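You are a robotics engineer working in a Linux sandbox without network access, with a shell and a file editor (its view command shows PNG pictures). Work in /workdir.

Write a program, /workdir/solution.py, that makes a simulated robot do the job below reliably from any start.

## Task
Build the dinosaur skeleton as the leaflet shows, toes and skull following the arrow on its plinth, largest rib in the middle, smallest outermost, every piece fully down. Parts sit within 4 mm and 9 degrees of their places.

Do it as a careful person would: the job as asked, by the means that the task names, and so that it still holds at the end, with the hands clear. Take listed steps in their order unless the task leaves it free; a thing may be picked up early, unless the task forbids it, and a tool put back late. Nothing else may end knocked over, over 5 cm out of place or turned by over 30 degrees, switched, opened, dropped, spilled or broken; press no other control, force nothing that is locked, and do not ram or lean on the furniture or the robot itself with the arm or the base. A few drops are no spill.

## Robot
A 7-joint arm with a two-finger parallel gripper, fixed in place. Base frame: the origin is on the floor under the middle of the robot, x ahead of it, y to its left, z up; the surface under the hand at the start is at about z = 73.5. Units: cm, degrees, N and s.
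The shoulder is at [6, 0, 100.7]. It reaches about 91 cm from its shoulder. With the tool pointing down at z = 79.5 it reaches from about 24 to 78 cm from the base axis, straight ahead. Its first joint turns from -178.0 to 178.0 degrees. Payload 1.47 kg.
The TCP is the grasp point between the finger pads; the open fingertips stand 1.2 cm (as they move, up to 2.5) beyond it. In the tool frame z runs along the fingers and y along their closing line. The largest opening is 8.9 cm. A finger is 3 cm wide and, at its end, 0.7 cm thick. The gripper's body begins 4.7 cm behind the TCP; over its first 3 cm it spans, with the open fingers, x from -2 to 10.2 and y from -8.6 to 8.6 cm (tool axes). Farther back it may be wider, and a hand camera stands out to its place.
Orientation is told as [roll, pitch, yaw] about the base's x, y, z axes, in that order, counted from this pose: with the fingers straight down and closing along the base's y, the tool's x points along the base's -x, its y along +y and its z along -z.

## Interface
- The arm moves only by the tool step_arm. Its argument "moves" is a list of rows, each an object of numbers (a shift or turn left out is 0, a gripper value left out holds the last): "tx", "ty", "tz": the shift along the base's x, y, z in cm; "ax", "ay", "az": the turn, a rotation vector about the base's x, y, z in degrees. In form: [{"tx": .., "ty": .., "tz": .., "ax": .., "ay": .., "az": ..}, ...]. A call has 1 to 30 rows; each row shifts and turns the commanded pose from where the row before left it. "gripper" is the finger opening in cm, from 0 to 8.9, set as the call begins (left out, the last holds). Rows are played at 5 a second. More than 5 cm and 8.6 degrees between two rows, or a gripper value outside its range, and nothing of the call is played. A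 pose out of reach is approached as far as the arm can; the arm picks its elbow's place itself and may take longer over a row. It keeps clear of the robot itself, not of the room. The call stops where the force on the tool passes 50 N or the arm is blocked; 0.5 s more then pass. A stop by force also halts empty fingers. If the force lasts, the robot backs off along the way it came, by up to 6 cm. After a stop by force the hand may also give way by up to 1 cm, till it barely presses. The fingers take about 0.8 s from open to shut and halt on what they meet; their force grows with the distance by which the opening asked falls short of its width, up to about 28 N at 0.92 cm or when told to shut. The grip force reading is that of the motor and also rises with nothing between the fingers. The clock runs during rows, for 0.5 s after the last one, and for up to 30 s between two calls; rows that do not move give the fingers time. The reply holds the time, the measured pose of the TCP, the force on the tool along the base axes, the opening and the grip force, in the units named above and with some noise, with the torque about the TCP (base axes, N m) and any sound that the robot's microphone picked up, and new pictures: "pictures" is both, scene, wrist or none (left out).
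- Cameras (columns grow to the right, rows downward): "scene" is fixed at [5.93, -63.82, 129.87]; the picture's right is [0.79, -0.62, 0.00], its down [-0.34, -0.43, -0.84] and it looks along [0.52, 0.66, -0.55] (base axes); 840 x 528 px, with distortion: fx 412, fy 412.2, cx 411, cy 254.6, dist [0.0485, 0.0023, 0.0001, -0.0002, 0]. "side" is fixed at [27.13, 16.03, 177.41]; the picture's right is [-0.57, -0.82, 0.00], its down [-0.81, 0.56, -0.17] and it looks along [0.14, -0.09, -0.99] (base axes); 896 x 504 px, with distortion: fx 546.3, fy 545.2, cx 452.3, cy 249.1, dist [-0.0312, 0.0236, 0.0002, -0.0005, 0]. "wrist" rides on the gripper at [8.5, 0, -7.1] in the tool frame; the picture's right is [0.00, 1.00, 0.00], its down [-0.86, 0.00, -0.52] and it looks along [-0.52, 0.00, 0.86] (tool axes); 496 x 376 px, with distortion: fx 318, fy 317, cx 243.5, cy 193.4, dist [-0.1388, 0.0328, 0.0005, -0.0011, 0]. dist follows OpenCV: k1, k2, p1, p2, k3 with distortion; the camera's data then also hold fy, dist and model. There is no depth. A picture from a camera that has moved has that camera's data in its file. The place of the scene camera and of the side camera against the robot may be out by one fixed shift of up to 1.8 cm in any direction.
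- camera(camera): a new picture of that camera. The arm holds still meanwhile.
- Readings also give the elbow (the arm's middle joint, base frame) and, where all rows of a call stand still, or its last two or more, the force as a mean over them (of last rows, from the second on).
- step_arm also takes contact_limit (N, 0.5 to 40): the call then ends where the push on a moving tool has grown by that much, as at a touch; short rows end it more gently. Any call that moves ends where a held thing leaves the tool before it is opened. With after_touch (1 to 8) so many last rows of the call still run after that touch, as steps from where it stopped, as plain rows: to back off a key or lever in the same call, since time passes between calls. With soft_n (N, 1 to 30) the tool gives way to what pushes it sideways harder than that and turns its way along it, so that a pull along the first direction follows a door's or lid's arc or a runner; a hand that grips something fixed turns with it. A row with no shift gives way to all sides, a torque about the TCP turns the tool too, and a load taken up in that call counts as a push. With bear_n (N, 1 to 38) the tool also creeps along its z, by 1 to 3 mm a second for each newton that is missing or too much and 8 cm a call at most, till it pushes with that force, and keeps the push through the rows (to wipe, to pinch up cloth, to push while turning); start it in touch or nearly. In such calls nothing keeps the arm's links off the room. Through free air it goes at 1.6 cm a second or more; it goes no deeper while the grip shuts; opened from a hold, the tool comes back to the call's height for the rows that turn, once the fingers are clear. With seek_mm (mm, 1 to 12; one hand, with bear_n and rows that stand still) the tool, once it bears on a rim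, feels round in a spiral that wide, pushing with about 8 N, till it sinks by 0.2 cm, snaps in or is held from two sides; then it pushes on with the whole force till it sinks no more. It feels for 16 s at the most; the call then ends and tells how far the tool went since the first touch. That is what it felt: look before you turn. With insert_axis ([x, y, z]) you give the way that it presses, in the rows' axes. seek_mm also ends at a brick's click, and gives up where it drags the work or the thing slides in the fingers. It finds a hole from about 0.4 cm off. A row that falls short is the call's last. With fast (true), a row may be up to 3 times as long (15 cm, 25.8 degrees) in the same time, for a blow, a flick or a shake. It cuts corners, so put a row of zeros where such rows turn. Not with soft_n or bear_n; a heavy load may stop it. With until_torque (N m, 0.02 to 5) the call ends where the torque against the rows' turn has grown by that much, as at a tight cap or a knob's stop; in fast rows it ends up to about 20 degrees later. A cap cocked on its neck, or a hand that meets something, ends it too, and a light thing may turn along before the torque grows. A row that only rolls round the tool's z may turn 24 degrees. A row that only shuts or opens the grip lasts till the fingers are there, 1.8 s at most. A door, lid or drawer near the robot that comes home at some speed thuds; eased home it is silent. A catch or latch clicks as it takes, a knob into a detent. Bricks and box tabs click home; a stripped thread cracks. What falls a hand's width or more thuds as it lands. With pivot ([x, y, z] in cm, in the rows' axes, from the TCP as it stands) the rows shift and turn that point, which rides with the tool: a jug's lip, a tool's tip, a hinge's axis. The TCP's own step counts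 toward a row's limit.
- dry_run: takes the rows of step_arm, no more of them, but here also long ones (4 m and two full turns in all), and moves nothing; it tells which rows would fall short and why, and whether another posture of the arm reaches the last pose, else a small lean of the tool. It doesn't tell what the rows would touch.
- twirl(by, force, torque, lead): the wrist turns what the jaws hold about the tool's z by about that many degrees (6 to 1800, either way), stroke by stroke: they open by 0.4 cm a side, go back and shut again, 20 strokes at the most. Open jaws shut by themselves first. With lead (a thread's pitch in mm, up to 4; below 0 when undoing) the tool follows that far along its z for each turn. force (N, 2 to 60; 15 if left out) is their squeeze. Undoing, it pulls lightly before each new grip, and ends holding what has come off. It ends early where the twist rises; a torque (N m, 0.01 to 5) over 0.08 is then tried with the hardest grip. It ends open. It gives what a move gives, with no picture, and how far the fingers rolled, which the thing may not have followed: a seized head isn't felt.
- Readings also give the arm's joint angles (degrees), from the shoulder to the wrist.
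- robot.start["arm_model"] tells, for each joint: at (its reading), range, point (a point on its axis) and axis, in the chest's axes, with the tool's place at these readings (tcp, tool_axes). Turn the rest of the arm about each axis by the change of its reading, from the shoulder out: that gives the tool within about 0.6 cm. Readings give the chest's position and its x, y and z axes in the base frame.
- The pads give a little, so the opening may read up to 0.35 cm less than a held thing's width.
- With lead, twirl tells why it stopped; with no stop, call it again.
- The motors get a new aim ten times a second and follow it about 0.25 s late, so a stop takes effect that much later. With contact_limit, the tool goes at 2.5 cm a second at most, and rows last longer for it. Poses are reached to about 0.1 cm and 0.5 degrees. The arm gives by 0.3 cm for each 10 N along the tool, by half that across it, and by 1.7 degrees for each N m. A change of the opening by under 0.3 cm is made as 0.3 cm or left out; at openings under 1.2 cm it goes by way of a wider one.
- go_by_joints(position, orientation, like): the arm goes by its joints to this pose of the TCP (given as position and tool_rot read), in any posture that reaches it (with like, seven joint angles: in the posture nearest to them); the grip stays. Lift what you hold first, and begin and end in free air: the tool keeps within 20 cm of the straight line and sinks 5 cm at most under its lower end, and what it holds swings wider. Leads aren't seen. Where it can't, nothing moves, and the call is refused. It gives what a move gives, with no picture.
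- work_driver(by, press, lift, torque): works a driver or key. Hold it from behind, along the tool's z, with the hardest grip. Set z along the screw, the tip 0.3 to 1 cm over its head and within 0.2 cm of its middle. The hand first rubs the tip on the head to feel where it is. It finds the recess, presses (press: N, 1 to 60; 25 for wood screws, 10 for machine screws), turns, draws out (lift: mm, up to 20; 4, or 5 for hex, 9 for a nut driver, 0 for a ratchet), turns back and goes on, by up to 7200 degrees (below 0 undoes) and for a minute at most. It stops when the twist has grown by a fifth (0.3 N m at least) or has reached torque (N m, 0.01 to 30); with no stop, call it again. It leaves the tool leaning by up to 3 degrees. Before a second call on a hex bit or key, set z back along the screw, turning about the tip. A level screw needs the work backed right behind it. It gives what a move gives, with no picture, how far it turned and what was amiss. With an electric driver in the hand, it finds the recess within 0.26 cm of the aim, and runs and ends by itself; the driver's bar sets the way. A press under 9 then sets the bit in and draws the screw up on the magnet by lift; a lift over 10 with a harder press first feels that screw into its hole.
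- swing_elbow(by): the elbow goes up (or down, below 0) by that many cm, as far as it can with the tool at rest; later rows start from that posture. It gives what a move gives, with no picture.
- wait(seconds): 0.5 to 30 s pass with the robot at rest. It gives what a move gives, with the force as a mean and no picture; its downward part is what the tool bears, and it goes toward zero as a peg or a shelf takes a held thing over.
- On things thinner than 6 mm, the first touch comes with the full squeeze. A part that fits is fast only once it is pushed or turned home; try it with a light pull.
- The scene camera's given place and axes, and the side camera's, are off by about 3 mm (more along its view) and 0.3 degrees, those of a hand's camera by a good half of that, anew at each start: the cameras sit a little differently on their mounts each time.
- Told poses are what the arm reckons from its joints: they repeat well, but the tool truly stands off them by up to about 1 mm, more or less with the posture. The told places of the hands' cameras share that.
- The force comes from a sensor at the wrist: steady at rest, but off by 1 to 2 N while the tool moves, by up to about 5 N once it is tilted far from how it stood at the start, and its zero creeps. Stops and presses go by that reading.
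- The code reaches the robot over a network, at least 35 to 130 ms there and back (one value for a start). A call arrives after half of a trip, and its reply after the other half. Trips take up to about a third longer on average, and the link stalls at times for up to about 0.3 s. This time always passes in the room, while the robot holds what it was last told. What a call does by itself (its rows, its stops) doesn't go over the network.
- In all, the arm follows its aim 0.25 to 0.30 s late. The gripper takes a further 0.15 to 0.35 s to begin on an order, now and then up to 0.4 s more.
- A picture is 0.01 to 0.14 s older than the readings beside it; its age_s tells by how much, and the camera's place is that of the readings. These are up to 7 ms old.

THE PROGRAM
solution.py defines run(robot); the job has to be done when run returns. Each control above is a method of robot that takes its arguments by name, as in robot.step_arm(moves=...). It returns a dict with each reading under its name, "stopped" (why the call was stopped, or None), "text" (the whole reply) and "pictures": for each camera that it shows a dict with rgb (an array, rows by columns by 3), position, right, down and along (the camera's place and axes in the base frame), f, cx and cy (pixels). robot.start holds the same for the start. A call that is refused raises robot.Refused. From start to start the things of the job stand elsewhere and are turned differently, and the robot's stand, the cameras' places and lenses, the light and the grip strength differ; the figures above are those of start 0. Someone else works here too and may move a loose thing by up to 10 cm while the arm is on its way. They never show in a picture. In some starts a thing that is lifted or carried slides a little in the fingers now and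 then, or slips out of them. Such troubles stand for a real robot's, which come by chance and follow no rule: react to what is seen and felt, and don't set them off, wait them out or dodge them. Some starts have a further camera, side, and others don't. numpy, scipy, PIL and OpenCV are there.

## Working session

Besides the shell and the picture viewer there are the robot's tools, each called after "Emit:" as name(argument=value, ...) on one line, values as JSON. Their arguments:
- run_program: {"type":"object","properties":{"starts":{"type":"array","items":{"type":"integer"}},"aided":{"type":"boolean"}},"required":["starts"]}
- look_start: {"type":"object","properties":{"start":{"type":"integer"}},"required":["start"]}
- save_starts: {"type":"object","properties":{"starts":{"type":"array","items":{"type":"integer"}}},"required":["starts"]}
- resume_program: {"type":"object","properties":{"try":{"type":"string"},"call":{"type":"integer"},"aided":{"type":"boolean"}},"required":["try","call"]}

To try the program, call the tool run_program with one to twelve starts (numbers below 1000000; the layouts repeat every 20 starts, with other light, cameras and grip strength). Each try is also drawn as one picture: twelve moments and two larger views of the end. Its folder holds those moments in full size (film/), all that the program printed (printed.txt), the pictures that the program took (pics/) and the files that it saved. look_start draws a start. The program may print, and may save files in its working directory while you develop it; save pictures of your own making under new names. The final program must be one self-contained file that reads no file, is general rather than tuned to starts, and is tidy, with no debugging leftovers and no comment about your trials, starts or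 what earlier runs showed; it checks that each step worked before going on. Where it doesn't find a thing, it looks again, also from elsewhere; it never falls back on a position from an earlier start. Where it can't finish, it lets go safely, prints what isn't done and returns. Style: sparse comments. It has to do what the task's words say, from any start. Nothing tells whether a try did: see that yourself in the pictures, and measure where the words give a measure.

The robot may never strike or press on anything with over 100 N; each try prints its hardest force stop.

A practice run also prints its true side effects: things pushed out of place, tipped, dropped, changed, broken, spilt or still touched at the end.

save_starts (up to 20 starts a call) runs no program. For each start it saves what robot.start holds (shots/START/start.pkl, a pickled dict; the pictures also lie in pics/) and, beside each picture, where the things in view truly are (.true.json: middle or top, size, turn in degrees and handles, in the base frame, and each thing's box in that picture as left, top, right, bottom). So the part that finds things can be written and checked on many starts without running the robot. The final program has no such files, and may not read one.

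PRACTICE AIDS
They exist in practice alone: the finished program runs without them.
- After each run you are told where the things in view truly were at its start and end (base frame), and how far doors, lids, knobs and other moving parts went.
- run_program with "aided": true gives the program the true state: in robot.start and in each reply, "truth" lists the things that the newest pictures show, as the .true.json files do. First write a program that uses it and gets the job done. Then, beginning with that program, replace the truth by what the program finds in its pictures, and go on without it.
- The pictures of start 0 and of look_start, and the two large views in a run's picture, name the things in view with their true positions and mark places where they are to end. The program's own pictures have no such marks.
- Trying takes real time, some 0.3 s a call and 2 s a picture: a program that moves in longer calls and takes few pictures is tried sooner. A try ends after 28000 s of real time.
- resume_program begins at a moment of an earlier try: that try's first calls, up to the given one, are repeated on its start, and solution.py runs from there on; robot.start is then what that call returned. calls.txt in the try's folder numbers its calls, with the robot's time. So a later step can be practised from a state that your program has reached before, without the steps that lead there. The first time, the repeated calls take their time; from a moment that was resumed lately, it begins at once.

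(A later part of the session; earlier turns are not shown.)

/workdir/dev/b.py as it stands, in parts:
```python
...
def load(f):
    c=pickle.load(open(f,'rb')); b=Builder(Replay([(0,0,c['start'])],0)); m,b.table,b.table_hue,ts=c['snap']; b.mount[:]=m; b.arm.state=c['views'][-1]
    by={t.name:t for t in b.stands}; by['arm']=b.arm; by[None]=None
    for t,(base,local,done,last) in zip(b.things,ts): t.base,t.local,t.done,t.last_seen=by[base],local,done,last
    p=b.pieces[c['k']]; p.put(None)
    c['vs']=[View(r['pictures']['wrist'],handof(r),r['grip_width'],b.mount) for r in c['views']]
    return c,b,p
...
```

```bash
cd /workdir && ls runs/044_start608/pics | head -3; python3 - <<'E'
import json,glob,numpy as np
fs=sorted(glob.glob('runs/044_start608/pics/*.json'))
for f in fs[48:72]:
    d=json.load(open(f))
    print(f.split('/')[-1], np.round(d['position'],1), np.round(d['along'],2), {k:d[k] for k in d if k in('time_s','call')})
E
sed -n 225,275p runs/044_start608/calls.txt | tr '\n' ';'; cat dev/hook.py
```

```text
000_scene.json
000_scene.png
000_side.json
1073_wrist.json [ 25.2  51.5 104.3] [-0.07 -0.88 -0.48] {}
1075_wrist.json [ 11.2  42.4 107.2] [ 0.68 -0.38 -0.63] {}
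1080_wrist.json [44.4 15.6 99.8] [-0.13 -0.77 -0.63] {}
1082_wrist.json [64.3  0.2 95.3] [-0.85 -0.23 -0.47] {}
1084_wrist.json [ 46.9 -10.6 104.7] [-0.3   0.42 -0.86] {}
1086_wrist.json [ 30.9 -23.7  95.4] [ 0.5   0.73 -0.48] {}
1092_wrist.json [51.1 27.2 93.6] [ 0.18  0.91 -0.38] {}
1096_wrist.json [ 55.2  51.3 106.4] [-0.19  0.04 -0.98] {}
1098_wrist.json [ 48.   62.6 103.1] [ 0.19 -0.56 -0.8 ] {}
1100_wrist.json [31.7 55.9 93.6] [ 0.91 -0.17 -0.39] {}
1105_wrist.json [ 7.3 38.5 95.3] [ 0.67  0.57 -0.48] {}
1107_wrist.json [10.3 60.4 99.7] [ 0.68 -0.37 -0.63] {}
1111_wrist.json [ 36.   54.  104.8] [-0.49 -0.15 -0.86] {}
1113_wrist.json [33.6 27.8 93.6] [-0.25  0.89 -0.38] {}
1116_wrist.json [26.7 19.9 95.4] [-0.29  0.83 -0.48] {}
1118_wrist.json [ 25.8  40.6 104.7] [-0.52  0.01 -0.86] {}
111_wrist.json [18.3 48.5 92.4] [ 0.55 -0.55 -0.62] {}
1120_wrist.json [27.4 61.  95.4] [-0.33 -0.81 -0.48] {}
1122_wrist.json [1.000e-01 4.750e+01 1.007e+02] [ 0.71 -0.2  -0.68] {}
1127_wrist.json [37.6 15.2 95.4] [ 0.75 -0.45 -0.48] {}
1129_wrist.json [59.1 19.6 99.7] [-0.13 -0.77 -0.63] {}
1133_wrist.json [ 61.3  -6.8 104.8] [-0.3   0.42 -0.85] {}
1135_wrist.json [ 35.8 -13.   93.6] [ 0.75  0.53 -0.39] {}
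1138_wrist.json [ 59.7 -10.6  95.4] [ 0.36  0.8  -0.48] {}
225 444.0 s step_arm;226 446.3 s step_arm;227 447.1 s step_arm;228 450.4 s step_arm;229 451.7 s step_arm;230 453.4 s step_arm;231 456.1 s step_arm;232 460.8 s step_arm;233 461.7 s step_arm;234 465.4 s step_arm;235 466.2 s step_arm;236 470.1 s step_arm;237 471.0 s step_arm;238 475.7 s step_arm;239 476.6 s step_arm;240 484.4 s step_arm;241 487.0 s step_arm;242 487.8 s step_arm;243 491.5 s step_arm;244 492.4 s step_arm;245 493.8 s step_arm;246 496.8 s go_by_joints;247 498.1 s step_arm;248 499.0 s step_arm;249 502.7 s step_arm;250 503.6 s step_arm;251 511.1 s step_arm;252 513.9 s step_arm;253 514.8 s step_arm;254 518.6 s step_arm;255 519.5 s step_arm;256 523.6 s step_arm;257 524.5 s step_arm;258 529.2 s step_arm;259 530.0 s step_arm;260 538.2 s step_arm;261 540.0 s step_arm;262 541.9 s go_by_joints;263 544.0 s step_arm;264 544.9 s step_arm;265 550.0 s step_arm;266 550.9 s step_arm;267 552.5 s step_arm;268 555.8 s go_by_joints;269 557.9 s step_arm;270 558.8 s step_arm;271 562.6 s step_arm;272 563.5 s step_arm;273 571.2 s step_arm;274 572.8 s step_arm;275 574.6 s go_by_joints;

# ==== development recorder
import pickle as _pickle, time as _time, traceback as _tb
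_run = run
class _Rec:
    def __init__(s, robot):
        s._r = robot; s.start = robot.start; s.Refused = robot.Refused; s.log = [('start', {}, robot.start)]
    def __getattr__(s, name):
        f = getattr(s._r, name)
        def call(**k):
            try: r = _state['inject'](f, name, k) if 'inject' in _state else f(**k)
            except s.Refused as e:
                s.log.append((name, k, 'REFUSED ' + str(e))); dbg('REFUSED', name, e); raise
            b = _state.get('b')
            if b is not None:
                r = dict(r, snap=(b.mount.copy(), b.table, b.table_hue, [(t.base.name if t.base in b.things else t.base and 'arm', None if t.local is None else t.local.copy(), getattr(t, 'done', 0), getattr(t, 'last_seen', None)) for t in b.things]))
            s.log.append((name, k, r)); _state['n'] = len(s.log) - 1; _state['t'] = r.get('time_s', _state['t'])
            if r.get('truth'): _state['truth'] = r['truth']
            return r
        return call
_state = {'n': 0, 't': 0, 'f': None, 'truth': None}
_init = Cell.__init__
def _init2(s, robot): _init(s, robot); _state['b'] = s
Cell.__init__ = _init2
def dbg(*a):
    with np.printoptions(precision=2, suppress=True, linewidth=200):
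        print('[%d %.0f]' % (_state['n'], _state['t']), *[round(float(x), 2) if isinstance(x, (float, np.floating)) else x for x in a], file=_state['f'], flush=True)
import warnings; warnings.filterwarnings('ignore', 'Gimbal')
def p6(T):
    return np.r_[T[:3, 3], Rotation.from_matrix(T[:3, :3]).as_euler('xyz', degrees=True)[::-1]]
def run(robot):
    r = _Rec(robot); _state['f'] = None if type(robot).__name__ == 'Replay' else open('log.txt', 'w'); t = _time.process_time()
    try: _run(r)
    except Exception: dbg(_tb.format_exc()); print(_tb.format_exc()[-600:])
    finally:
        dbg('cpu', _time.process_time() - t)
        if _state['f'] and _state.get('b'): _pickle.dump(_state['b'].plan and _state['b'].plan.__dict__, open('plan.pkl', 'wb'))
        if _state['f']: _pickle.dump(r.log, open('rec.pkl', 'wb'))
```

```bash
cd /workdir && python3 - <<'E'
import json,glob,numpy as np
fs=sorted(glob.glob('runs/044_start608/pics/*wrist.json'),key=lambda f:int(f.split('/')[-1].split('_')[0]))
for f in fs:
    n=int(f.split('/')[-1].split('_')[0])
    if 205<n<270:
        d=json.load(open(f))
        print(n, np.round(d['position'],1), np.round(d['along'],2))
E
sed -n 210,235p runs/044_start608/calls.txt | tr '\n' ';'; ls runs/044_start608/pics | grep -v wrist
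```

```text
211 [66.9 26.8 93.9] [-0.4  -0.33 -0.86]
215 [66.9 27.  84.9] [-0.4  -0.33 -0.86]
217 [43.3 45.5 96.3] [-0.09 -0.51 -0.86]
229 [ 43.2  39.9 101.7] [-0.31 -0.41 -0.86]
233 [41.2 22.2 98.2] [-0.11  0.77 -0.63]
239 [16.8 69.6 98.7] [-0.36 -0.37 -0.86]
244 [17.  69.5 86. ] [-0.36 -0.37 -0.86]
247 [23.7 39.6 99.2] [ 0.51 -0.09 -0.86]
255 [ 15.7  41.2 106.9] [ 0.74 -0.22 -0.63]
259 [ 42.2  33.  111.7] [-0.49  0.15 -0.86]
264 [59.2 20.9 94.4] [-0.39 -0.34 -0.86]
269 [59.3 20.7 90. ] [-0.4  -0.33 -0.86]
210 415.9 s step_arm;211 418.0 s step_arm;212 419.9 s step_arm;213 422.4 s step_arm;214 423.3 s step_arm;215 424.6 s step_arm;216 428.5 s go_by_joints;217 429.8 s step_arm;218 430.6 s step_arm;219 433.4 s step_arm;220 434.7 s step_arm;221 437.3 s go_by_joints;222 439.9 s step_arm;223 440.8 s step_arm;224 441.7 s step_arm;225 444.0 s step_arm;226 446.3 s step_arm;227 447.1 s step_arm;228 450.4 s step_arm;229 451.7 s step_arm;230 453.4 s step_arm;231 456.1 s step_arm;232 460.8 s step_arm;233 461.7 s step_arm;234 465.4 s step_arm;235 466.2 s step_arm;000_scene.json
000_scene.png
000_side.json
000_side.png
```

```bash
cd /workdir && python3 - <<'E'
import json,glob,numpy as np
from PIL import Image
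fs=sorted(glob.glob('runs/044_start608/pics/*wrist.json'),key=lambda f:int(f.split('/')[-1].split('_')[0]))
sel=[]
for f in fs:
    n=int(f.split('/')[-1].split('_')[0])
    if 262<n<300:
        d=json.load(open(f))
        print(n, np.round(d['position'],1), np.round(d['along'],2)); sel.append(f[:-4]+'png')
ims=[Image.open(f) for f in sel[:6]]
W,H=ims[0].size
o=Image.new('RGB',(3*W,2*H))
for i,im in enumerate(ims): o.paste(im,((i%3)*W,(i//3)*H))
o.save('/tmp/p.png')
E
```

```text
264 [59.2 20.9 94.4] [-0.39 -0.34 -0.86]
269 [59.3 20.7 90. ] [-0.4  -0.33 -0.86]
275 [25.9 36.9 99.8] [ 0.64 -0.44 -0.63]
277 [52.1 41.5 99.8] [-0.45 -0.63 -0.63]
280 [ 49.2  20.6 104.7] [-0.43  0.3  -0.85]
282 [38.4  3.2 95.3] [ 0.22  0.85 -0.48]
285 [ 30.   11.6 100.7] [ 0.09  0.92 -0.39]
287 [ 42.1  34.9 111.8] [-0.51  0.06 -0.86]
292 [ 20.6  50.5 106.8] [ 0.49 -0.6  -0.63]
294 [ 15.6  31.2 107.7] [ 0.72  0.11 -0.68]
297 [16.  45.  99.8] [ 0.74 -0.24 -0.63]
299 [39.6 57.  99.7] [-0.24 -0.74 -0.63]
```

View /tmp/p.png

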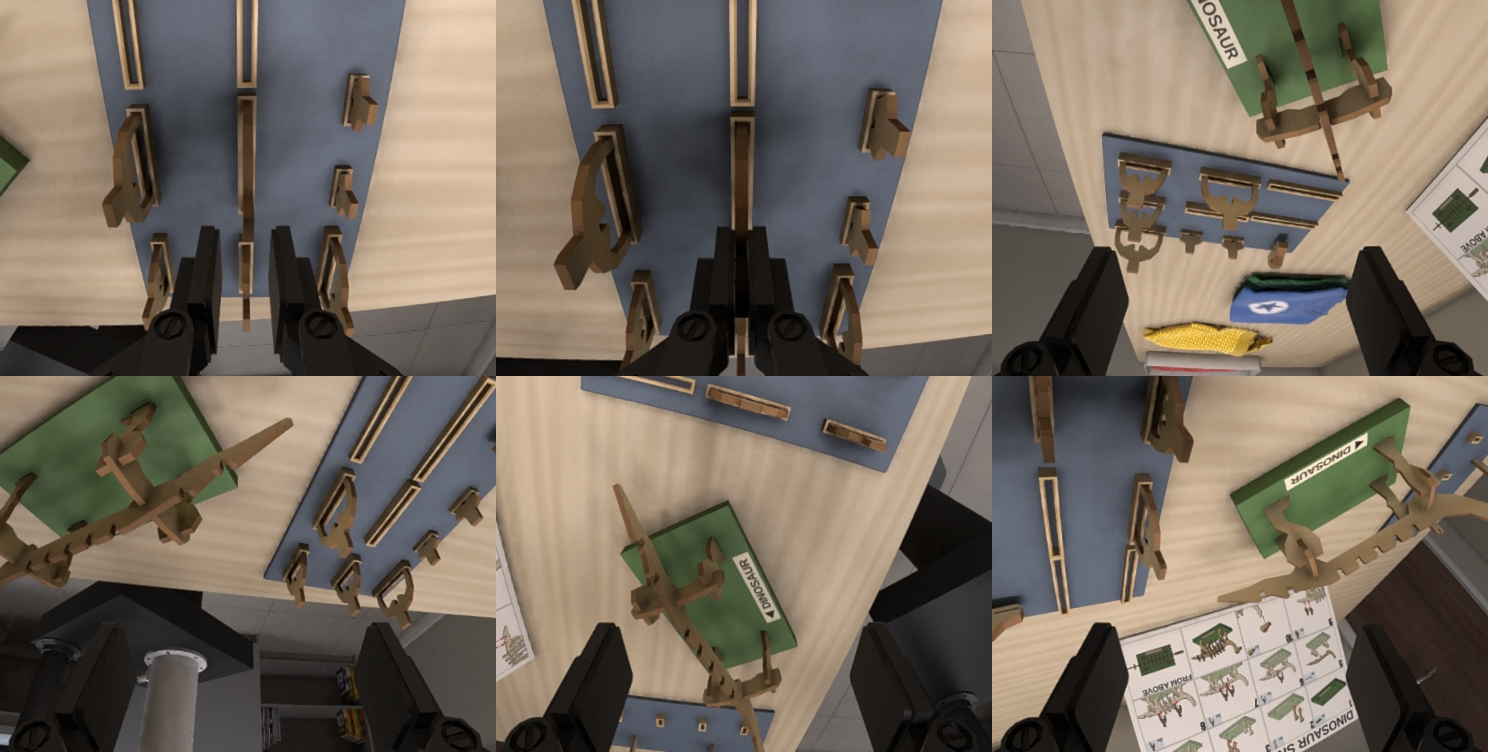

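```bash
mkdir -p /tmp/chk && cd /tmp/chk && cat > d600.py <<'E'
D = {
600:"39.3 2.8 2;32.2 -0.8 2;32.0 6.0 2;46.3 -0.4 1;46.1 6.4 1;32.3 2.6 1;46.3 3.0 2;40.8 2.9 1;34.7 2.7 1;41.6 2.9 1;39.3 2.8 1;37.0 2.8 2;43.9 3.0 2;52.0 3.2 1;49.3 3.1 2;24.6 2.5 1",
601:"28.5 43.8 170;36.1 45.9 170;35.0 39.2 170;22.2 48.3 170;21.1 41.6 170;35.4 42.6 -10;21.6 44.9 -9;27.0 44.0 171;33.1 43.0 171;26.2 44.1 -9;28.5 43.8 -9;30.8 43.4 -10;24.0 44.5 -10;15.9 45.8 -9;18.6 45.4 -10;43.0 41.4 171",
602:"42.7 -0.3 24;37.5 -6.3 24;34.8 -0.1 24;50.5 -0.7 23;47.7 5.6 23;36.3 -3.1 -157;49.1 2.5 -156;44.1 0.3 23;38.5 -2.2 -156;44.8 0.6 23;42.7 -0.3 -157;40.7 -1.2 -157;47.0 1.5 23;54.5 4.7 23;51.9 3.6 23;29.3 -6.1 23",
603:"45.5 7.1 -37;37.7 8.7 -37;41.7 14.1 -37;49.0 0.2 -37;53.1 5.7 -37;39.8 11.3 -37;51.1 2.9 -37;46.6 6.2 -37;41.8 9.9 -37;47.3 5.8 -37;45.5 7.1 -37;43.6 8.5 -37;49.2 4.4 -37;55.7 -0.5 -36;53.5 1.2 -37;33.7 15.8 -37",
604:"40.2 35.5 -85;36.2 42.4 -85;43.0 43.0 -85;37.5 28.3 -85;44.2 28.9 -85;39.7 42.5 -85;40.9 28.6 -85;40.4 34.1 -85;39.9 40.1 -85;40.5 33.2 -85;40.3 35.5 -85;40.1 37.8 -84;40.7 30.9 -85;41.4 22.8 -85;41.2 25.6 -84;39.0 50.1 -85",
605:"35.7 26.3 117;42.0 21.5 117;35.9 18.4 117;35.5 34.1 117;29.4 30.9 117;38.8 20.1 -63;32.4 32.6 -63;35.0 27.7 117;37.7 22.3 -63;34.6 28.4 -62;35.7 26.4 -63;36.7 24.4 -63;33.5 30.5 -61;29.7 37.8 -63;31.0 35.2 -63;42.3 13.3 117",
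606:"38.7 36.2 158;46.6 36.6 158;44.0 30.3 158;33.6 42.1 158;31.0 35.7 158;45.2 33.6 -23;32.2 38.9 -23;37.3 36.8 157;43.0 34.5 -22;36.6 37.2 -22;38.7 36.2 -22;40.8 35.3 -23;34.5 38.0 -23;26.9 41.2 -23;29.5 40.1 -23;52.2 30.7 157",
607:"35.0 46.2 -146;39.0 53.0 -146;42.9 47.4 -146;27.4 45.1 -146;31.2 39.4 -146;40.8 50.1 34;29.3 42.2 34;33.8 45.3 -146;38.9 48.8 34;33.1 44.9 34;35.1 46.2 34;36.9 47.5 34;31.3 43.5 35;24.5 38.9 34;26.8 40.5 34;47.2 54.4 -146",
609:"37.5 4.3 -122;38.4 12.2 -122;44.2 8.7 -122;31.0 0.2 -122;36.8 -3.4 -122;41.2 10.3 -122;33.9 -1.7 -122;36.8 3.0 -122;39.9 8.2 -122;36.4 2.3 -122;37.5 4.3 -122;38.7 6.2 -121;35.1 0.4 -121;30.8 -6.6 -122;32.3 -4.2 -122;45.3 16.8 -122",
}
E
(echo "import numpy as np"; cat d600.py; sed -n '/^ref/,$p' m.py) > m600.py && python3 m600.py; cp /workdir/solution.py /workdir/dev/final_v2.py
```

```text
600 worst offset mm 2.4 worst turn 1.0
601 worst offset mm 2.2 worst turn 1.0
602 worst offset mm 2.3 worst turn 1.0
603 worst offset mm 1.6 worst turn 1.0
604 worst offset mm 1.4 worst turn 1.0
605 worst offset mm 2.1 worst turn 2.0
606 worst offset mm 2.2 worst turn 1.0
607 worst offset mm 1.8 worst turn 1.0
609 worst offset mm 1.3 worst turn 1.0
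```

Emit:
run_program(starts=[610,611,612,613,614,615,616,617,618,619])

```text
start 610: the program ran to its end; ended at 1127 s after 554 calls; force stops 0; side effects: none; picture: runs/045_start610/film.png
truly, at the start (base frame, cm): dinosaur plinth middle [39.4, 38.0, 74.5], turned 95.0 degrees; thin leg middle [17.8, 44.9, 78.8], turned -41.0 degrees; thin leg middle [22.4, 50.1, 78.8], turned -41.0 degrees; thick leg middle [27.1, 55.3, 78.8], turned -41.0 degrees; thick leg middle [31.8, 60.5, 78.8], turned -41.0 degrees; cross bar middle [63.8, 25.2, 75.6], turned -44.0 degrees; cross bar middle [68.9, 20.3, 75.6], turned -44.0 degrees; backbone middle [18.3, 58.1, 81.2], turned -131.0 degrees; small rib middle [50.1, 10.9, 77.6], turned -44.0 degrees; medium rib middle [60.2, 1.2, 78.1], turned -44.0 degrees; large rib middle [62.1, 13.3, 78.7], turned -44.0 degrees; medium rib middle [57.1, 18.1, 78.1], turned -44.0 degrees; small rib middle [55.2, 6.0, 77.6], turned -44.0 degrees; tail bone middle [65.4, 6.6, 76.1], turned -44.0 degrees; tail bone middle [69.9, 11.3, 76.1], turned -44.0 degrees; skull middle [74.3, 16.8, 77.0], turned -44.0 degrees
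truly, at the end (base frame, cm): dinosaur plinth middle [39.4, 38.0, 74.5], turned 95.0 degrees; thin leg middle [43.4, 31.1, 78.8], turned 95.0 degrees; thin leg middle [36.6, 30.5, 78.8], turned 95.0 degrees; thick leg middle [42.2, 45.2, 78.8], turned 95.0 degrees; thick leg middle [35.4, 44.6, 78.8], turned 95.0 degrees; cross bar middle [40.0, 31.0, 82.6], turned -85.0 degrees; cross bar middle [38.8, 45.0, 82.6], turned -85.0 degrees; backbone middle [39.2, 39.5, 86.4], turned 95.0 degrees; small rib middle [39.8, 33.4, 84.2], turned -85.0 degrees; medium rib middle [39.2, 40.2, 83.6], turned -85.0 degrees; large rib middle [39.4, 37.9, 83.1], turned -85.0 degrees; medium rib middle [39.6, 35.7, 83.6], turned -85.0 degrees; small rib middle [38.9, 42.6, 84.2], turned 95.0 degrees; tail bone middle [38.2, 50.7, 83.0], turned -85.0 degrees; tail bone middle [38.4, 47.9, 84.2], turned -85.0 degrees; skull middle [40.7, 23.4, 92.8], turned 95.0 degrees
Trouble with the medium rib: it slipped out of the fingers.
Trouble with the small rib: it slipped out of the fingers.
The skeleton is complete.

start 611: the program ran to its end; ended at 915 s after 465 calls; force stops 0; side effects: none; picture: runs/045_start611/film.png
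truly, at the start (base frame, cm): dinosaur plinth middle [32.4, -7.4, 74.5], turned 136.0 degrees; thin leg middle [30.4, 15.1, 78.8], turned -91.0 degrees; thin leg middle [37.4, 15.0, 78.8], turned -91.0 degrees; thick leg middle [44.4, 14.8, 78.8], turned -91.0 degrees; thick leg middle [51.4, 14.7, 78.8], turned -91.0 degrees; cross bar middle [49.8, -34.0, 75.6], turned -90.0 degrees; cross bar middle [49.8, -41.0, 75.6], turned -90.0 degrees; backbone middle [40.8, 23.3, 81.2], turned 179.0 degrees; small rib middle [30.0, -34.0, 77.6], turned -90.0 degrees; medium rib middle [30.0, -48.0, 78.1], turned -90.0 degrees; large rib middle [40.0, -41.0, 78.7], turned -90.0 degrees; medium rib middle [40.0, -34.0, 78.1], turned -90.0 degrees; small rib middle [30.0, -41.0, 77.6], turned -90.0 degrees; tail bone middle [37.5, -48.0, 76.1], turned -90.0 degrees; tail bone middle [44.0, -48.0, 76.1], turned -90.0 degrees; skull middle [51.0, -47.3, 77.0], turned -90.0 degrees
truly, at the end (base frame, cm): dinosaur plinth middle [32.4, -7.4, 74.5], turned 136.0 degrees; thin leg middle [39.9, -9.9, 78.8], turned 136.0 degrees; thin leg middle [35.2, -14.8, 78.8], turned 136.0 degrees; thick leg middle [29.8, -0.1, 78.8], turned 136.0 degrees; thick leg middle [25.0, -4.9, 78.8], turned 136.0 degrees; cross bar middle [37.4, -12.2, 82.6], turned -44.0 degrees; cross bar middle [27.4, -2.5, 82.6], turned -44.0 degrees; backbone middle [31.3, -6.3, 86.4], turned 136.0 degrees; small rib middle [35.7, -10.5, 84.2], turned -44.0 degrees; medium rib middle [30.7, -5.7, 83.6], turned -44.0 degrees; large rib middle [32.4, -7.3, 83.1], turned -44.0 degrees; medium rib middle [34.1, -8.9, 83.6], turned -45.0 degrees; small rib middle [29.1, -4.1, 84.2], turned -44.0 degrees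; tail bone middle [23.2, 1.6, 83.0], turned -44.0 degrees; tail bone middle [25.3, -0.4, 84.2], turned -44.0 degrees; skull middle [42.9, -17.5, 92.8], turned 136.0 degrees
The skeleton is complete.

start 612: the program ran to its end; ended at 961 s after 471 calls; force stops 0; side effects: none; picture: runs/045_start612/film.png
truly, at the start (base frame, cm): dinosaur plinth middle [30.0, 34.9, 74.5], turned -127.0 degrees; thin leg middle [5.8, 46.8, 78.8], turned -42.0 degrees; thin leg middle [10.4, 52.1, 78.8], turned -42.0 degrees; thick leg middle [15.2, 57.2, 78.8], turned -42.0 degrees; thick leg middle [19.9, 62.4, 78.8], turned -42.0 degrees; cross bar middle [53.7, 28.1, 75.6], turned -42.0 degrees; cross bar middle [58.9, 23.4, 75.6], turned -42.0 degrees; backbone middle [6.5, 60.1, 81.2], turned -132.0 degrees; small rib middle [40.5, 13.4, 77.6], turned -42.0 degrees; medium rib middle [50.9, 4.0, 78.1], turned -42.0 degrees; large rib middle [52.4, 16.1, 78.7], turned -42.0 degrees; medium rib middle [47.2, 20.8, 78.1], turned -42.0 degrees; small rib middle [45.7, 8.7, 77.6], turned -42.0 degrees; tail bone middle [55.9, 9.6, 76.1], turned -42.0 degrees; tail bone middle [60.3, 14.4, 76.1], turned -42.0 degrees; skull middle [64.5, 20.0, 77.0], turned -42.0 degrees
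truly, at the end (base frame, cm): dinosaur plinth middle [30.0, 34.9, 74.5], turned -127.0 degrees; thin leg middle [31.6, 42.7, 78.8], turned -127.0 degrees; thin leg middle [37.0, 38.6, 78.8], turned -127.0 degrees; thick leg middle [23.1, 31.3, 78.8], turned -127.0 degrees; thick leg middle [28.6, 27.3, 78.8], turned -127.0 degrees; cross bar middle [34.2, 40.5, 82.6], turned 53.0 degrees; cross bar middle [25.8, 29.3, 82.6], turned 53.0 degrees; backbone middle [29.1, 33.7, 86.4], turned -127.0 degrees; small rib middle [32.8, 38.6, 84.2], turned 53.0 degrees; medium rib middle [28.6, 33.0, 83.6], turned 54.0 degrees; large rib middle [30.0, 34.9, 83.1], turned 53.0 degrees; medium rib middle [31.3, 36.7, 83.6], turned 53.0 degrees; small rib middle [27.3, 31.2, 84.2], turned 53.0 degrees; tail bone middle [22.3, 24.6, 83.0], turned 53.0 degrees; tail bone middle [24.0, 26.8, 84.2], turned 54.0 degrees; skull middle [38.8, 46.6, 92.7], turned -127.0 degrees
Trouble with the backbone: it slipped out of the fingers.
The skeleton is complete.

start 613: the program ran to its end; ended at 938 s after 492 calls; force stops 0; side effects: none; picture: runs/045_start613/film.png
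truly, at the start (base frame, cm): dinosaur plinth middle [35.4, 37.8, 74.5], turned -113.0 degrees; thin leg middle [7.0, 46.7, 78.8], turned -37.0 degrees; thin leg middle [11.3, 52.3, 78.8], turned -37.0 degrees; thick leg middle [15.6, 57.8, 78.8], turned -37.0 degrees; thick leg middle [19.9, 63.3, 78.8], turned -37.0 degrees; cross bar middle [56.1, 28.5, 75.6], turned -46.0 degrees; cross bar middle [60.9, 23.4, 75.6], turned -46.0 degrees; backbone middle [6.7, 59.9, 81.2], turned -127.0 degrees; small rib middle [41.7, 14.8, 77.6], turned -46.0 degrees; medium rib middle [51.3, 4.7, 78.1], turned -46.0 degrees; large rib middle [53.8, 16.6, 78.7], turned -46.0 degrees; medium rib middle [49.0, 21.7, 78.1], turned -46.0 degrees; small rib middle [46.5, 9.7, 77.6], turned -46.0 degrees; tail bone middle [56.8, 9.8, 76.1], turned -46.0 degrees; tail bone middle [61.5, 14.3, 76.1], turned -46.0 degrees; skull middle [66.1, 19.6, 77.0], turned -46.0 degrees
truly, at the end (base frame, cm): dinosaur plinth middle [35.4, 37.8, 74.5], turned -113.0 degrees; thin leg middle [35.1, 45.7, 78.8], turned -113.0 degrees; thin leg middle [41.4, 43.0, 78.8], turned -113.0 degrees; thick leg middle [29.5, 32.7, 78.8], turned -113.0 degrees; thick leg middle [35.8, 30.1, 78.8], turned -113.0 degrees; cross bar middle [38.2, 44.2, 82.6], turned -113.0 degrees; cross bar middle [32.6, 31.4, 82.6], turned -113.0 degrees; backbone middle [34.8, 36.5, 86.4], turned -113.0 degrees; small rib middle [37.2, 42.0, 84.2], turned -113.0 degrees; medium rib middle [34.4, 35.7, 83.6], turned 67.0 degrees; large rib middle [35.4, 37.8, 83.1], turned 67.0 degrees; medium rib middle [36.3, 39.9, 83.6], turned -113.0 degrees; small rib middle [33.5, 33.6, 84.2], turned 66.0 degrees; tail bone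 middle [30.3, 26.1, 83.0], turned -114.0 degrees; tail bone middle [31.4, 28.7, 84.2], turned -114.0 degrees; skull middle [41.2, 51.3, 92.7], turned -113.0 degrees
Trouble with the tail bone: it slipped out of the fingers.
The skeleton is complete.

start 614: the program ran to its end; ended at 1191 s after 598 calls; force stops 0; side effects: none; picture: runs/045_start614/film.png
truly, at the start (base frame, cm): dinosaur plinth middle [41.3, -9.2, 74.5], turned -7.0 degrees; thin leg middle [27.1, 21.4, 78.8], turned -90.0 degrees; thin leg middle [34.1, 21.4, 78.8], turned -90.0 degrees; thick leg middle [41.1, 21.3, 78.8], turned -90.0 degrees; thick leg middle [48.1, 21.3, 78.8], turned -90.0 degrees; cross bar middle [48.1, -29.6, 75.6], turned -92.0 degrees; cross bar middle [47.9, -36.6, 75.6], turned -92.0 degrees; backbone middle [37.4, 29.7, 81.2], turned -180.0 degrees; small rib middle [28.3, -29.0, 77.6], turned -92.0 degrees; medium rib middle [27.9, -43.0, 78.1], turned -92.0 degrees; large rib middle [38.1, -36.3, 78.7], turned -92.0 degrees; medium rib middle [38.3, -29.3, 78.1], turned -92.0 degrees; small rib middle [28.1, -36.0, 77.6], turned -92.0 degrees; tail bone middle [35.4, -43.2, 76.1], turned -92.0 degrees; tail bone middle [41.9, -43.4, 76.1], turned -92.0 degrees; skull middle [48.9, -43.0, 77.0], turned -92.0 degrees
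truly, at the end (base frame, cm): dinosaur plinth middle [41.3, -9.2, 74.5], turned -7.0 degrees; thin leg middle [33.7, -11.7, 78.8], turned -7.0 degrees; thin leg middle [34.5, -5.0, 78.8], turned -7.0 degrees; thick leg middle [47.8, -13.4, 78.8], turned -7.0 degrees; thick leg middle [48.6, -6.6, 78.8], turned -7.0 degrees; cross bar middle [34.3, -8.4, 82.6], turned -7.0 degrees; cross bar middle [48.2, -10.0, 82.6], turned -7.0 degrees; backbone middle [42.8, -9.4, 86.4], turned -6.0 degrees; small rib middle [36.7, -8.7, 84.2], turned -7.0 degrees; medium rib middle [43.6, -9.4, 83.6], turned -7.0 degrees; large rib middle [41.3, -9.2, 83.1], turned -7.0 degrees; medium rib middle [39.0, -8.9, 83.6], turned -7.0 degrees; small rib middle [45.9, -9.7, 84.2], turned -7.0 degrees; tail bone middle [54.0, -10.7, 83.0], turned -6.0 degrees; tail bone middle [51.2, -10.3, 84.2], turned -7.0 degrees; skull middle [26.7, -7.5, 92.7], turned -6.0 degrees
Trouble with the cross bar: it slipped out of the fingers.
Trouble with the backbone: it slipped out of the fingers.
The skeleton is complete.

start 615: the program ran to its end; ended at 897 s after 460 calls; force stops 0; side effects: none; picture: runs/045_start615/film.png
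truly, at the start (base frame, cm): dinosaur plinth middle [27.0, 37.9, 74.5], turned 51.0 degrees; thin leg middle [4.7, 49.2, 78.8], turned -49.0 degrees; thin leg middle [10.0, 53.8, 78.8], turned -49.0 degrees; thick leg middle [15.4, 58.3, 78.8], turned -49.0 degrees; thick leg middle [20.7, 62.9, 78.8], turned -49.0 degrees; cross bar middle [56.5, 28.3, 75.6], turned -51.0 degrees; cross bar middle [60.9, 22.8, 75.6], turned -51.0 degrees; backbone middle [7.0, 62.2, 81.2], turned -139.0 degrees; small rib middle [41.0, 16.0, 77.6], turned -51.0 degrees; medium rib middle [49.8, 5.0, 78.1], turned -51.0 degrees; large rib middle [53.2, 16.7, 78.7], turned -51.0 degrees; medium rib middle [48.8, 22.2, 78.1], turned -51.0 degrees; small rib middle [45.4, 10.5, 77.6], turned -51.0 degrees; tail bone middle [55.6, 9.7, 76.1], turned -51.0 degrees; tail bone middle [60.7, 13.8, 76.1], turned -51.0 degrees; skull middle [65.8, 18.6, 77.0], turned -51.0 degrees
truly, at the end (base frame, cm): dinosaur plinth middle [27.0, 37.9, 74.5], turned 51.0 degrees; thin leg middle [25.2, 30.1, 78.8], turned 52.0 degrees; thin leg middle [19.9, 34.4, 78.8], turned 52.0 degrees; thick leg middle [34.0, 41.2, 78.8], turned 51.0 degrees; thick leg middle [28.7, 45.5, 78.8], turned 51.0 degrees; cross bar middle [22.6, 32.4, 82.6], turned 51.0 degrees; cross bar middle [31.4, 43.4, 82.6], turned 51.0 degrees; backbone middle [27.9, 39.1, 86.4], turned 52.0 degrees; small rib middle [24.1, 34.3, 84.2], turned 52.0 degrees; medium rib middle [28.5, 39.7, 83.6], turned 52.0 degrees; large rib middle [27.0, 37.9, 83.1], turned 51.0 degrees; medium rib middle [25.6, 36.1, 83.6], turned 52.0 degrees; small rib middle [29.9, 41.5, 84.2], turned 51.0 degrees; tail bone middle [35.0, 47.9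, 83.0], turned 52.0 degrees; tail bone middle [33.2, 45.7, 84.2], turned 52.0 degrees; skull middle [17.9, 26.4, 92.7], turned 52.0 degrees
The skeleton is complete.

start 616: the program ran to its end; ended at 910 s after 481 calls; force stops 0; side effects: none; picture: runs/045_start616/film.png
truly, at the start (base frame, cm): dinosaur plinth middle [45.5, 4.9, 74.5], turned -93.0 degrees; thin leg middle [29.5, 27.8, 78.8], turned -92.0 degrees; thin leg middle [36.5, 27.6, 78.8], turned -92.0 degrees; thick leg middle [43.5, 27.2, 78.8], turned -92.0 degrees; thick leg middle [50.5, 26.9, 78.8], turned -92.0 degrees; cross bar middle [49.1, -22.7, 75.6], turned -86.0 degrees; cross bar middle [49.6, -29.7, 75.6], turned -86.0 degrees; backbone middle [40.1, 35.7, 81.2], turned 178.0 degrees; small rib middle [29.3, -24.2, 77.6], turned -86.0 degrees; medium rib middle [30.4, -38.2, 78.1], turned -86.0 degrees; large rib middle [39.8, -30.4, 78.7], turned -86.0 degrees; medium rib middle [39.3, -23.5, 78.1], turned -86.0 degrees; small rib middle [29.9, -31.2, 77.6], turned -86.0 degrees; tail bone middle [37.9, -37.6, 76.1], turned -86.0 degrees; tail bone middle [44.3, -37.1, 76.1], turned -86.0 degrees; skull middle [51.3, -36.0, 77.0], turned -86.0 degrees
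truly, at the end (base frame, cm): dinosaur plinth middle [45.5, 4.9, 74.5], turned -93.0 degrees; thin leg middle [42.5, 12.2, 78.8], turned -93.0 degrees; thin leg middle [49.3, 11.9, 78.8], turned -93.0 degrees; thick leg middle [41.8, -1.9, 78.8], turned -93.0 degrees; thick leg middle [48.6, -2.2, 78.8], turned -93.0 degrees; cross bar middle [45.9, 11.9, 82.6], turned -93.0 degrees; cross bar middle [45.2, -2.1, 82.6], turned -93.0 degrees; backbone middle [45.5, 3.4, 86.4], turned -93.0 degrees; small rib middle [45.8, 9.5, 84.2], turned -92.0 degrees; medium rib middle [45.5, 2.6, 83.6], turned -93.0 degrees; large rib middle [45.6, 4.9, 83.1], turned -93.0 degrees; medium rib middle [45.7, 7.1, 83.6], turned -92.0 degrees; small rib middle [45.4, 0.3, 84.2], turned -93.0 degrees; tail bone middle [45.0, -7.9, 83.0], turned -92.0 degrees; tail bone middle [45.1, -5.1, 84.2], turned -93.0 degrees; skull middle [46.2, 19.5, 92.7], turned -93.0 degrees
Trouble with the cross bar: it slipped out of the fingers.
The skeleton is complete.

start 617: the program ran to its end; ended at 1068 s after 570 calls; force stops 0; side effects: none; picture: runs/045_start617/film.png
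truly, at the start (base frame, cm): dinosaur plinth middle [42.0, 27.2, 74.5], turned 111.0 degrees; thin leg middle [14.1, 37.9, 78.8], turned -52.0 degrees; thin leg middle [19.6, 42.2, 78.8], turned -52.0 degrees; thick leg middle [25.2, 46.4, 78.8], turned -52.0 degrees; thick leg middle [30.7, 50.8, 78.8], turned -52.0 degrees; cross bar middle [66.4, 18.5, 75.6], turned -48.0 degrees; cross bar middle [71.2, 13.3, 75.6], turned -48.0 degrees; backbone middle [17.0, 50.8, 81.2], turned -142.0 degrees; small rib middle [51.8, 5.1, 77.6], turned -48.0 degrees; medium rib middle [61.2, -5.2, 78.1], turned -48.0 degrees; large rib middle [63.9, 6.7, 78.7], turned -48.0 degrees; medium rib middle [59.2, 11.9, 78.1], turned -48.0 degrees; small rib middle [56.5, -0.1, 77.6], turned -48.0 degrees; tail bone middle [66.8, -0.2, 76.1], turned -48.0 degrees; tail bone middle [71.6, 4.2, 76.1], turned -48.0 degrees; skull middle [76.3, 9.4, 77.0], turned -48.0 degrees
truly, at the end (base frame, cm): dinosaur plinth middle [42.0, 27.2, 74.5], turned 111.0 degrees; thin leg middle [47.8, 21.7, 78.8], turned 111.0 degrees; thin leg middle [41.4, 19.2, 78.8], turned 111.0 degrees; thick leg middle [42.6, 34.9, 78.8], turned 111.0 degrees; thick leg middle [36.3, 32.4, 78.8], turned 111.0 degrees; cross bar middle [44.5, 20.6, 82.6], turned -69.0 degrees; cross bar middle [39.4, 33.7, 82.6], turned -69.0 degrees; backbone middle [41.5, 28.5, 86.4], turned 111.0 degrees; small rib middle [43.7, 22.8, 84.2], turned -69.0 degrees; medium rib middle [41.2, 29.3, 83.6], turned -68.0 degrees; large rib middle [42.0, 27.1, 83.1], turned -69.0 degrees; medium rib middle [42.9, 25.0, 83.6], turned -69.0 degrees; small rib middle [40.4, 31.4, 84.2], turned -69.0 degrees; tail bone middle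 [37.4, 39.1, 83.0], turned -69.0 degrees; tail bone middle [38.4, 36.4, 84.2], turned -69.0 degrees; skull middle [47.3, 13.5, 92.7], turned 111.0 degrees
Trouble with the cross bar: it slipped out of the fingers.
The skeleton is complete.

start 618: the program ran to its end; ended at 1090 s after 538 calls; force stops 0; side effects: none; picture: runs/045_start618/film.png
truly, at the start (base frame, cm): dinosaur plinth middle [41.6, 46.9, 74.5], turned 171.0 degrees; thin leg middle [16.2, 51.6, 78.8], turned -43.0 degrees; thin leg middle [21.0, 56.7, 78.8], turned -43.0 degrees; thick leg middle [25.9, 61.7, 78.8], turned -43.0 degrees; thick leg middle [30.7, 66.8, 78.8], turned -43.0 degrees; cross bar middle [65.4, 31.1, 75.6], turned -43.0 degrees; cross bar middle [70.5, 26.3, 75.6], turned -43.0 degrees; backbone middle [17.2, 64.8, 81.2], turned -133.0 degrees; small rib middle [51.9, 16.6, 77.6], turned -43.0 degrees; medium rib middle [62.1, 7.1, 78.1], turned -43.0 degrees; large rib middle [63.8, 19.2, 78.7], turned -43.0 degrees; medium rib middle [58.7, 23.9, 78.1], turned -43.0 degrees; small rib middle [57.0, 11.9, 77.6], turned -43.0 degrees; tail bone middle [67.2, 12.6, 76.1], turned -43.0 degrees; tail bone middle [71.7, 17.3, 76.1], turned -43.0 degrees; skull middle [76.0, 22.8, 77.0], turned -43.0 degrees
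truly, at the end (base frame, cm): dinosaur plinth middle [41.6, 47.0, 74.5], turned 171.0 degrees; thin leg middle [49.2, 49.2, 78.8], turned 171.0 degrees; thin leg middle [48.2, 42.5, 78.8], turned 171.0 degrees; thick leg middle [35.3, 51.4, 78.8], turned 171.0 degrees; thick leg middle [34.2, 44.7, 78.8], turned 171.0 degrees; cross bar middle [48.5, 45.9, 82.6], turned -9.0 degrees; cross bar middle [34.7, 48.0, 82.6], turned -9.0 degrees; backbone middle [40.1, 47.2, 86.4], turned 171.0 degrees; small rib middle [46.1, 46.3, 84.2], turned -9.0 degrees; medium rib middle [39.3, 47.3, 83.6], turned -9.0 degrees; large rib middle [41.6, 46.9, 83.1], turned -9.0 degrees; medium rib middle [43.9, 46.6, 83.6], turned -9.0 degrees; small rib middle [37.1, 47.6, 84.2], turned -9.0 degrees; tail bone middle [28.9, 48.9, 83.0], turned -9.0 degrees; tail bone middle [31.7, 48.5, 84.2], turned -9.0 degrees; skull middle [56.1, 44.7, 92.7], turned 171.0 degrees
Trouble with the medium rib: it slipped out of the fingers.
Trouble with the tail bone: it slipped out of the fingers.
The skeleton is complete.

start 619: the program ran to its end; ended at 892 s after 457 calls; force stops 0; side effects: none; picture: runs/045_start619/film.png
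truly, at the start (base frame, cm): dinosaur plinth middle [45.1, -0.4, 74.5], turned -8.0 degrees; thin leg middle [31.5, 21.2, 78.8], turned -91.0 degrees; thin leg middle [38.4, 21.0, 78.8], turned -91.0 degrees; thick leg middle [45.4, 20.7, 78.8], turned -91.0 degrees; thick leg middle [52.4, 20.6, 78.8], turned -91.0 degrees; cross bar middle [54.8, -29.4, 75.6], turned -89.0 degrees; cross bar middle [54.9, -36.4, 75.6], turned -89.0 degrees; backbone middle [41.9, 29.3, 81.2], turned 179.0 degrees; small rib middle [35.0, -29.7, 77.6], turned -89.0 degrees; medium rib middle [35.2, -43.7, 78.1], turned -89.0 degrees; large rib middle [45.1, -36.5, 78.7], turned -89.0 degrees; medium rib middle [45.0, -29.5, 78.1], turned -89.0 degrees; small rib middle [35.1, -36.7, 77.6], turned -89.0 degrees; tail bone middle [42.7, -43.5, 76.1], turned -89.0 degrees; tail bone middle [49.2, -43.4, 76.1], turned -89.0 degrees; skull middle [56.2, -42.7, 77.0], turned -89.0 degrees
truly, at the end (base frame, cm): dinosaur plinth middle [45.1, -0.4, 74.5], turned -8.0 degrees; thin leg middle [37.6, -2.8, 78.8], turned -8.0 degrees; thin leg middle [38.5, 3.9, 78.8], turned -8.0 degrees; thick leg middle [51.6, -4.6, 78.8], turned -8.0 degrees; thick leg middle [52.5, 2.1, 78.8], turned -8.0 degrees; cross bar middle [38.2, 0.6, 82.6], turned -8.0 degrees; cross bar middle [52.1, -1.2, 82.6], turned -8.0 degrees; backbone middle [46.6, -0.5, 86.4], turned -7.0 degrees; small rib middle [40.6, 0.2, 84.2], turned -7.0 degrees; medium rib middle [47.4, -0.6, 83.6], turned -8.0 degrees; large rib middle [45.1, -0.3, 83.1], turned -7.0 degrees; medium rib middle [42.8, -0.1, 83.6], turned -7.0 degrees; small rib middle [49.7, -0.9, 84.2], turned -8.0 degrees; tail bone middle [57.8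, -1.9, 83.0], turned -7.0 degrees; tail bone middle [55.0, -1.6, 84.2], turned -8.0 degrees; skull middle [30.6, 1.5, 92.7], turned -7.0 degrees
The skeleton is complete.
```

```bash
cd /tmp/chk && cat > d610.py <<'E'
D = {
610:"39.4 38.0 95;43.4 31.1 95;36.6 30.5 95;42.2 45.2 95;35.4 44.6 95;40.0 31.0 -85;38.8 45.0 -85;39.2 39.5 95;39.8 33.4 -85;39.2 40.2 -85;39.4 37.9 -85;39.6 35.7 -85;38.9 42.6 95;38.2 50.7 -85;38.4 47.9 -85;40.7 23.4 95",
611:"32.4 -7.4 136;39.9 -9.9 136;35.2 -14.8 136;29.8 -0.1 136;25.0 -4.9 136;37.4 -12.2 -44;27.4 -2.5 -44;31.3 -6.3 136;35.7 -10.5 -44;30.7 -5.7 -44;32.4 -7.3 -44;34.1 -8.9 -45;29.1 -4.1 -44;23.2 1.6 -44;25.3 -0.4 -44;42.9 -17.5 136",
612:"30.0 34.9 -127;31.6 42.7 -127;37.0 38.6 -127;23.1 31.3 -127;28.6 27.3 -127;34.2 40.5 53;25.8 29.3 53;29.1 33.7 -127;32.8 38.6 53;28.6 33.0 54;30.0 34.9 53;31.3 36.7 53;27.3 31.2 53;22.3 24.6 53;24.0 26.8 54;38.8 46.6 -127",
613:"35.4 37.8 -113;35.1 45.7 -113;41.4 43.0 -113;29.5 32.7 -113;35.8 30.1 -113;38.2 44.2 -113;32.6 31.4 -113;34.8 36.5 -113;37.2 42.0 -113;34.4 35.7 67;35.4 37.8 67;36.3 39.9 -113;33.5 33.6 66;30.3 26.1 -114;31.4 28.7 -114;41.2 51.3 -113",
614:"41.3 -9.2 -7;33.7 -11.7 -7;34.5 -5.0 -7;47.8 -13.4 -7;48.6 -6.6 -7;34.3 -8.4 -7;48.2 -10.0 -7;42.8 -9.4 -6;36.7 -8.7 -7;43.6 -9.4 -7;41.3 -9.2 -7;39.0 -8.9 -7;45.9 -9.7 -7;54.0 -10.7 -6;51.2 -10.3 -7;26.7 -7.5 -6",
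615:"27.0 37.9 51;25.2 30.1 52;19.9 34.4 52;34.0 41.2 51;28.7 45.5 51;22.6 32.4 51;31.4 43.4 51;27.9 39.1 52;24.1 34.3 52;28.5 39.7 52;27.0 37.9 51;25.6 36.1 52;29.9 41.5 51;35.0 47.9 52;33.2 45.7 52;17.9 26.4 52",
616:"45.5 4.9 -93;42.5 12.2 -93;49.3 11.9 -93;41.8 -1.9 -93;48.6 -2.2 -93;45.9 11.9 -93;45.2 -2.1 -93;45.5 3.4 -93;45.8 9.5 -92;45.5 2.6 -93;45.6 4.9 -93;45.7 7.1 -92;45.4 0.3 -93;45.0 -7.9 -92;45.1 -5.1 -93;46.2 19.5 -93",
617:"42.0 27.2 111;47.8 21.7 111;41.4 19.2 111;42.6 34.9 111;36.3 32.4 111;44.5 20.6 -69;39.4 33.7 -69;41.5 28.5 111;43.7 22.8 -69;41.2 29.3 -68;42.0 27.1 -69;42.9 25.0 -69;40.4 31.4 -69;37.4 39.1 -69;38.4 36.4 -69;47.3 13.5 111",
618:"41.6 47.0 171;49.2 49.2 171;48.2 42.5 171;35.3 51.4 171;34.2 44.7 171;48.5 45.9 -9;34.7 48.0 -9;40.1 47.2 171;46.1 46.3 -9;39.3 47.3 -9;41.6 46.9 -9;43.9 46.6 -9;37.1 47.6 -9;28.9 48.9 -9;31.7 48.5 -9;56.1 44.7 171",
619:"45.1 -0.4 -8;37.6 -2.8 -8;38.5 3.9 -8;51.6 -4.6 -8;52.5 2.1 -8;38.2 0.6 -8;52.1 -1.2 -8;46.6 -0.5 -7;40.6 0.2 -7;47.4 -0.6 -8;45.1 -0.3 -7;42.8 -0.1 -7;49.7 -0.9 -8;57.8 -1.9 -7;55.0 -1.6 -8;30.6 1.5 -7",
}
E
(echo "import numpy as np"; cat d610.py; sed -n '/^ref/,$p' m.py) > m610.py && python3 m610.py
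cd /workdir && md5sum solution.py runs/044_start600/solution.py runs/045_start619/solution.py
```

```text
610 worst offset mm 1.4 worst turn 0.0
611 worst offset mm 1.2 worst turn 1.0
612 worst offset mm 1.2 worst turn 1.0
613 worst offset mm 1.4 worst turn 1.0
614 worst offset mm 1.3 worst turn 1.0
615 worst offset mm 1.8 worst turn 1.0
616 worst offset mm 1.7 worst turn 1.0
617 worst offset mm 1.4 worst turn 1.0
618 worst offset mm 1.3 worst turn 0.0
619 worst offset mm 2.8 worst turn 1.0
4e298c93d9671df54d1053a54e354952  solution.py
4e298c93d9671df54d1053a54e354952  runs/044_start600/solution.py
4e298c93d9671df54d1053a54e354952  runs/045_start619/solution.py
```

View /workdir/runs/045_start614/film.png

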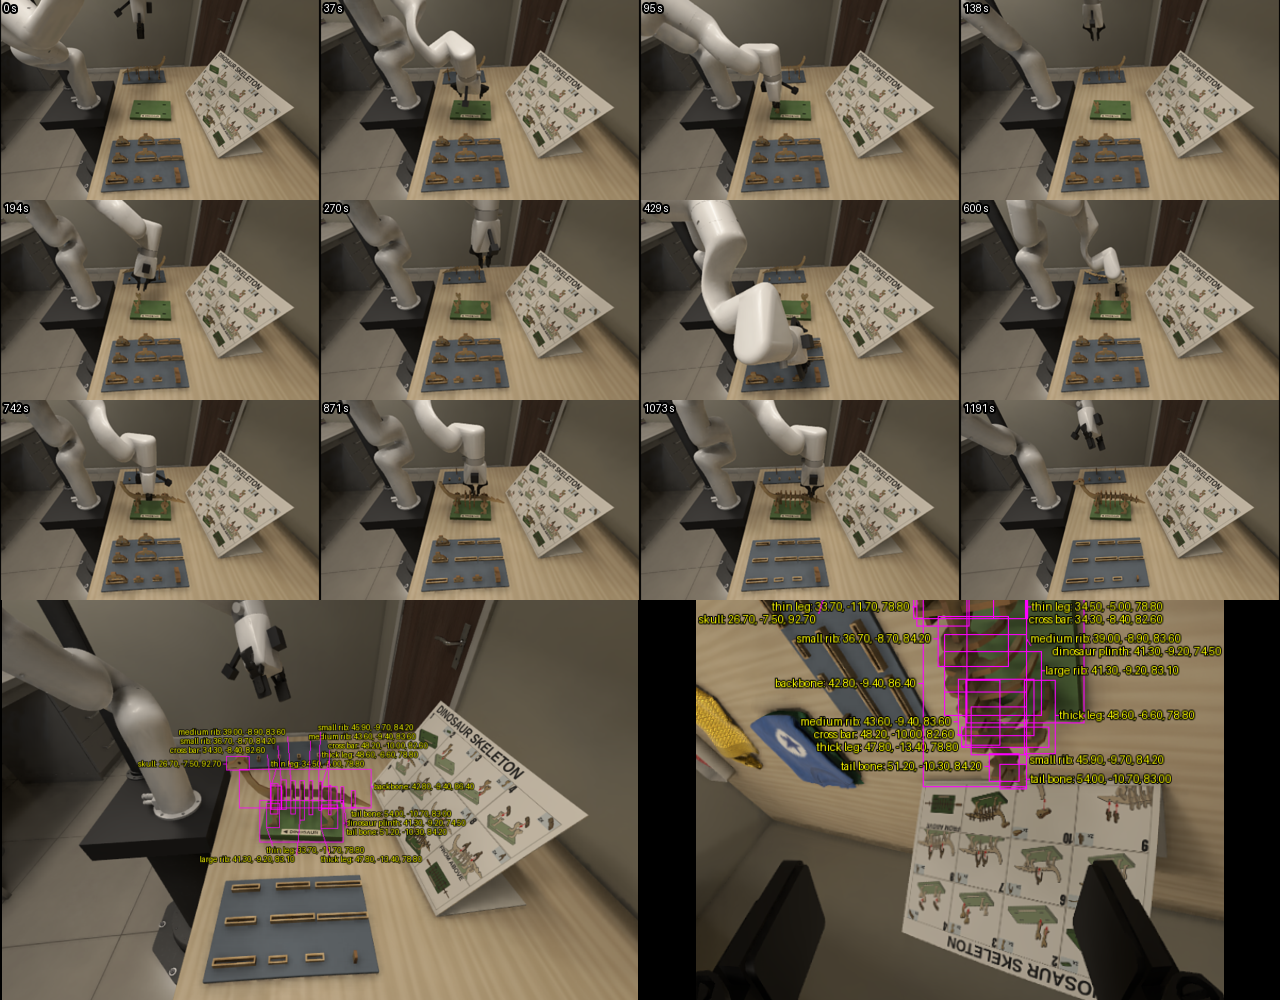

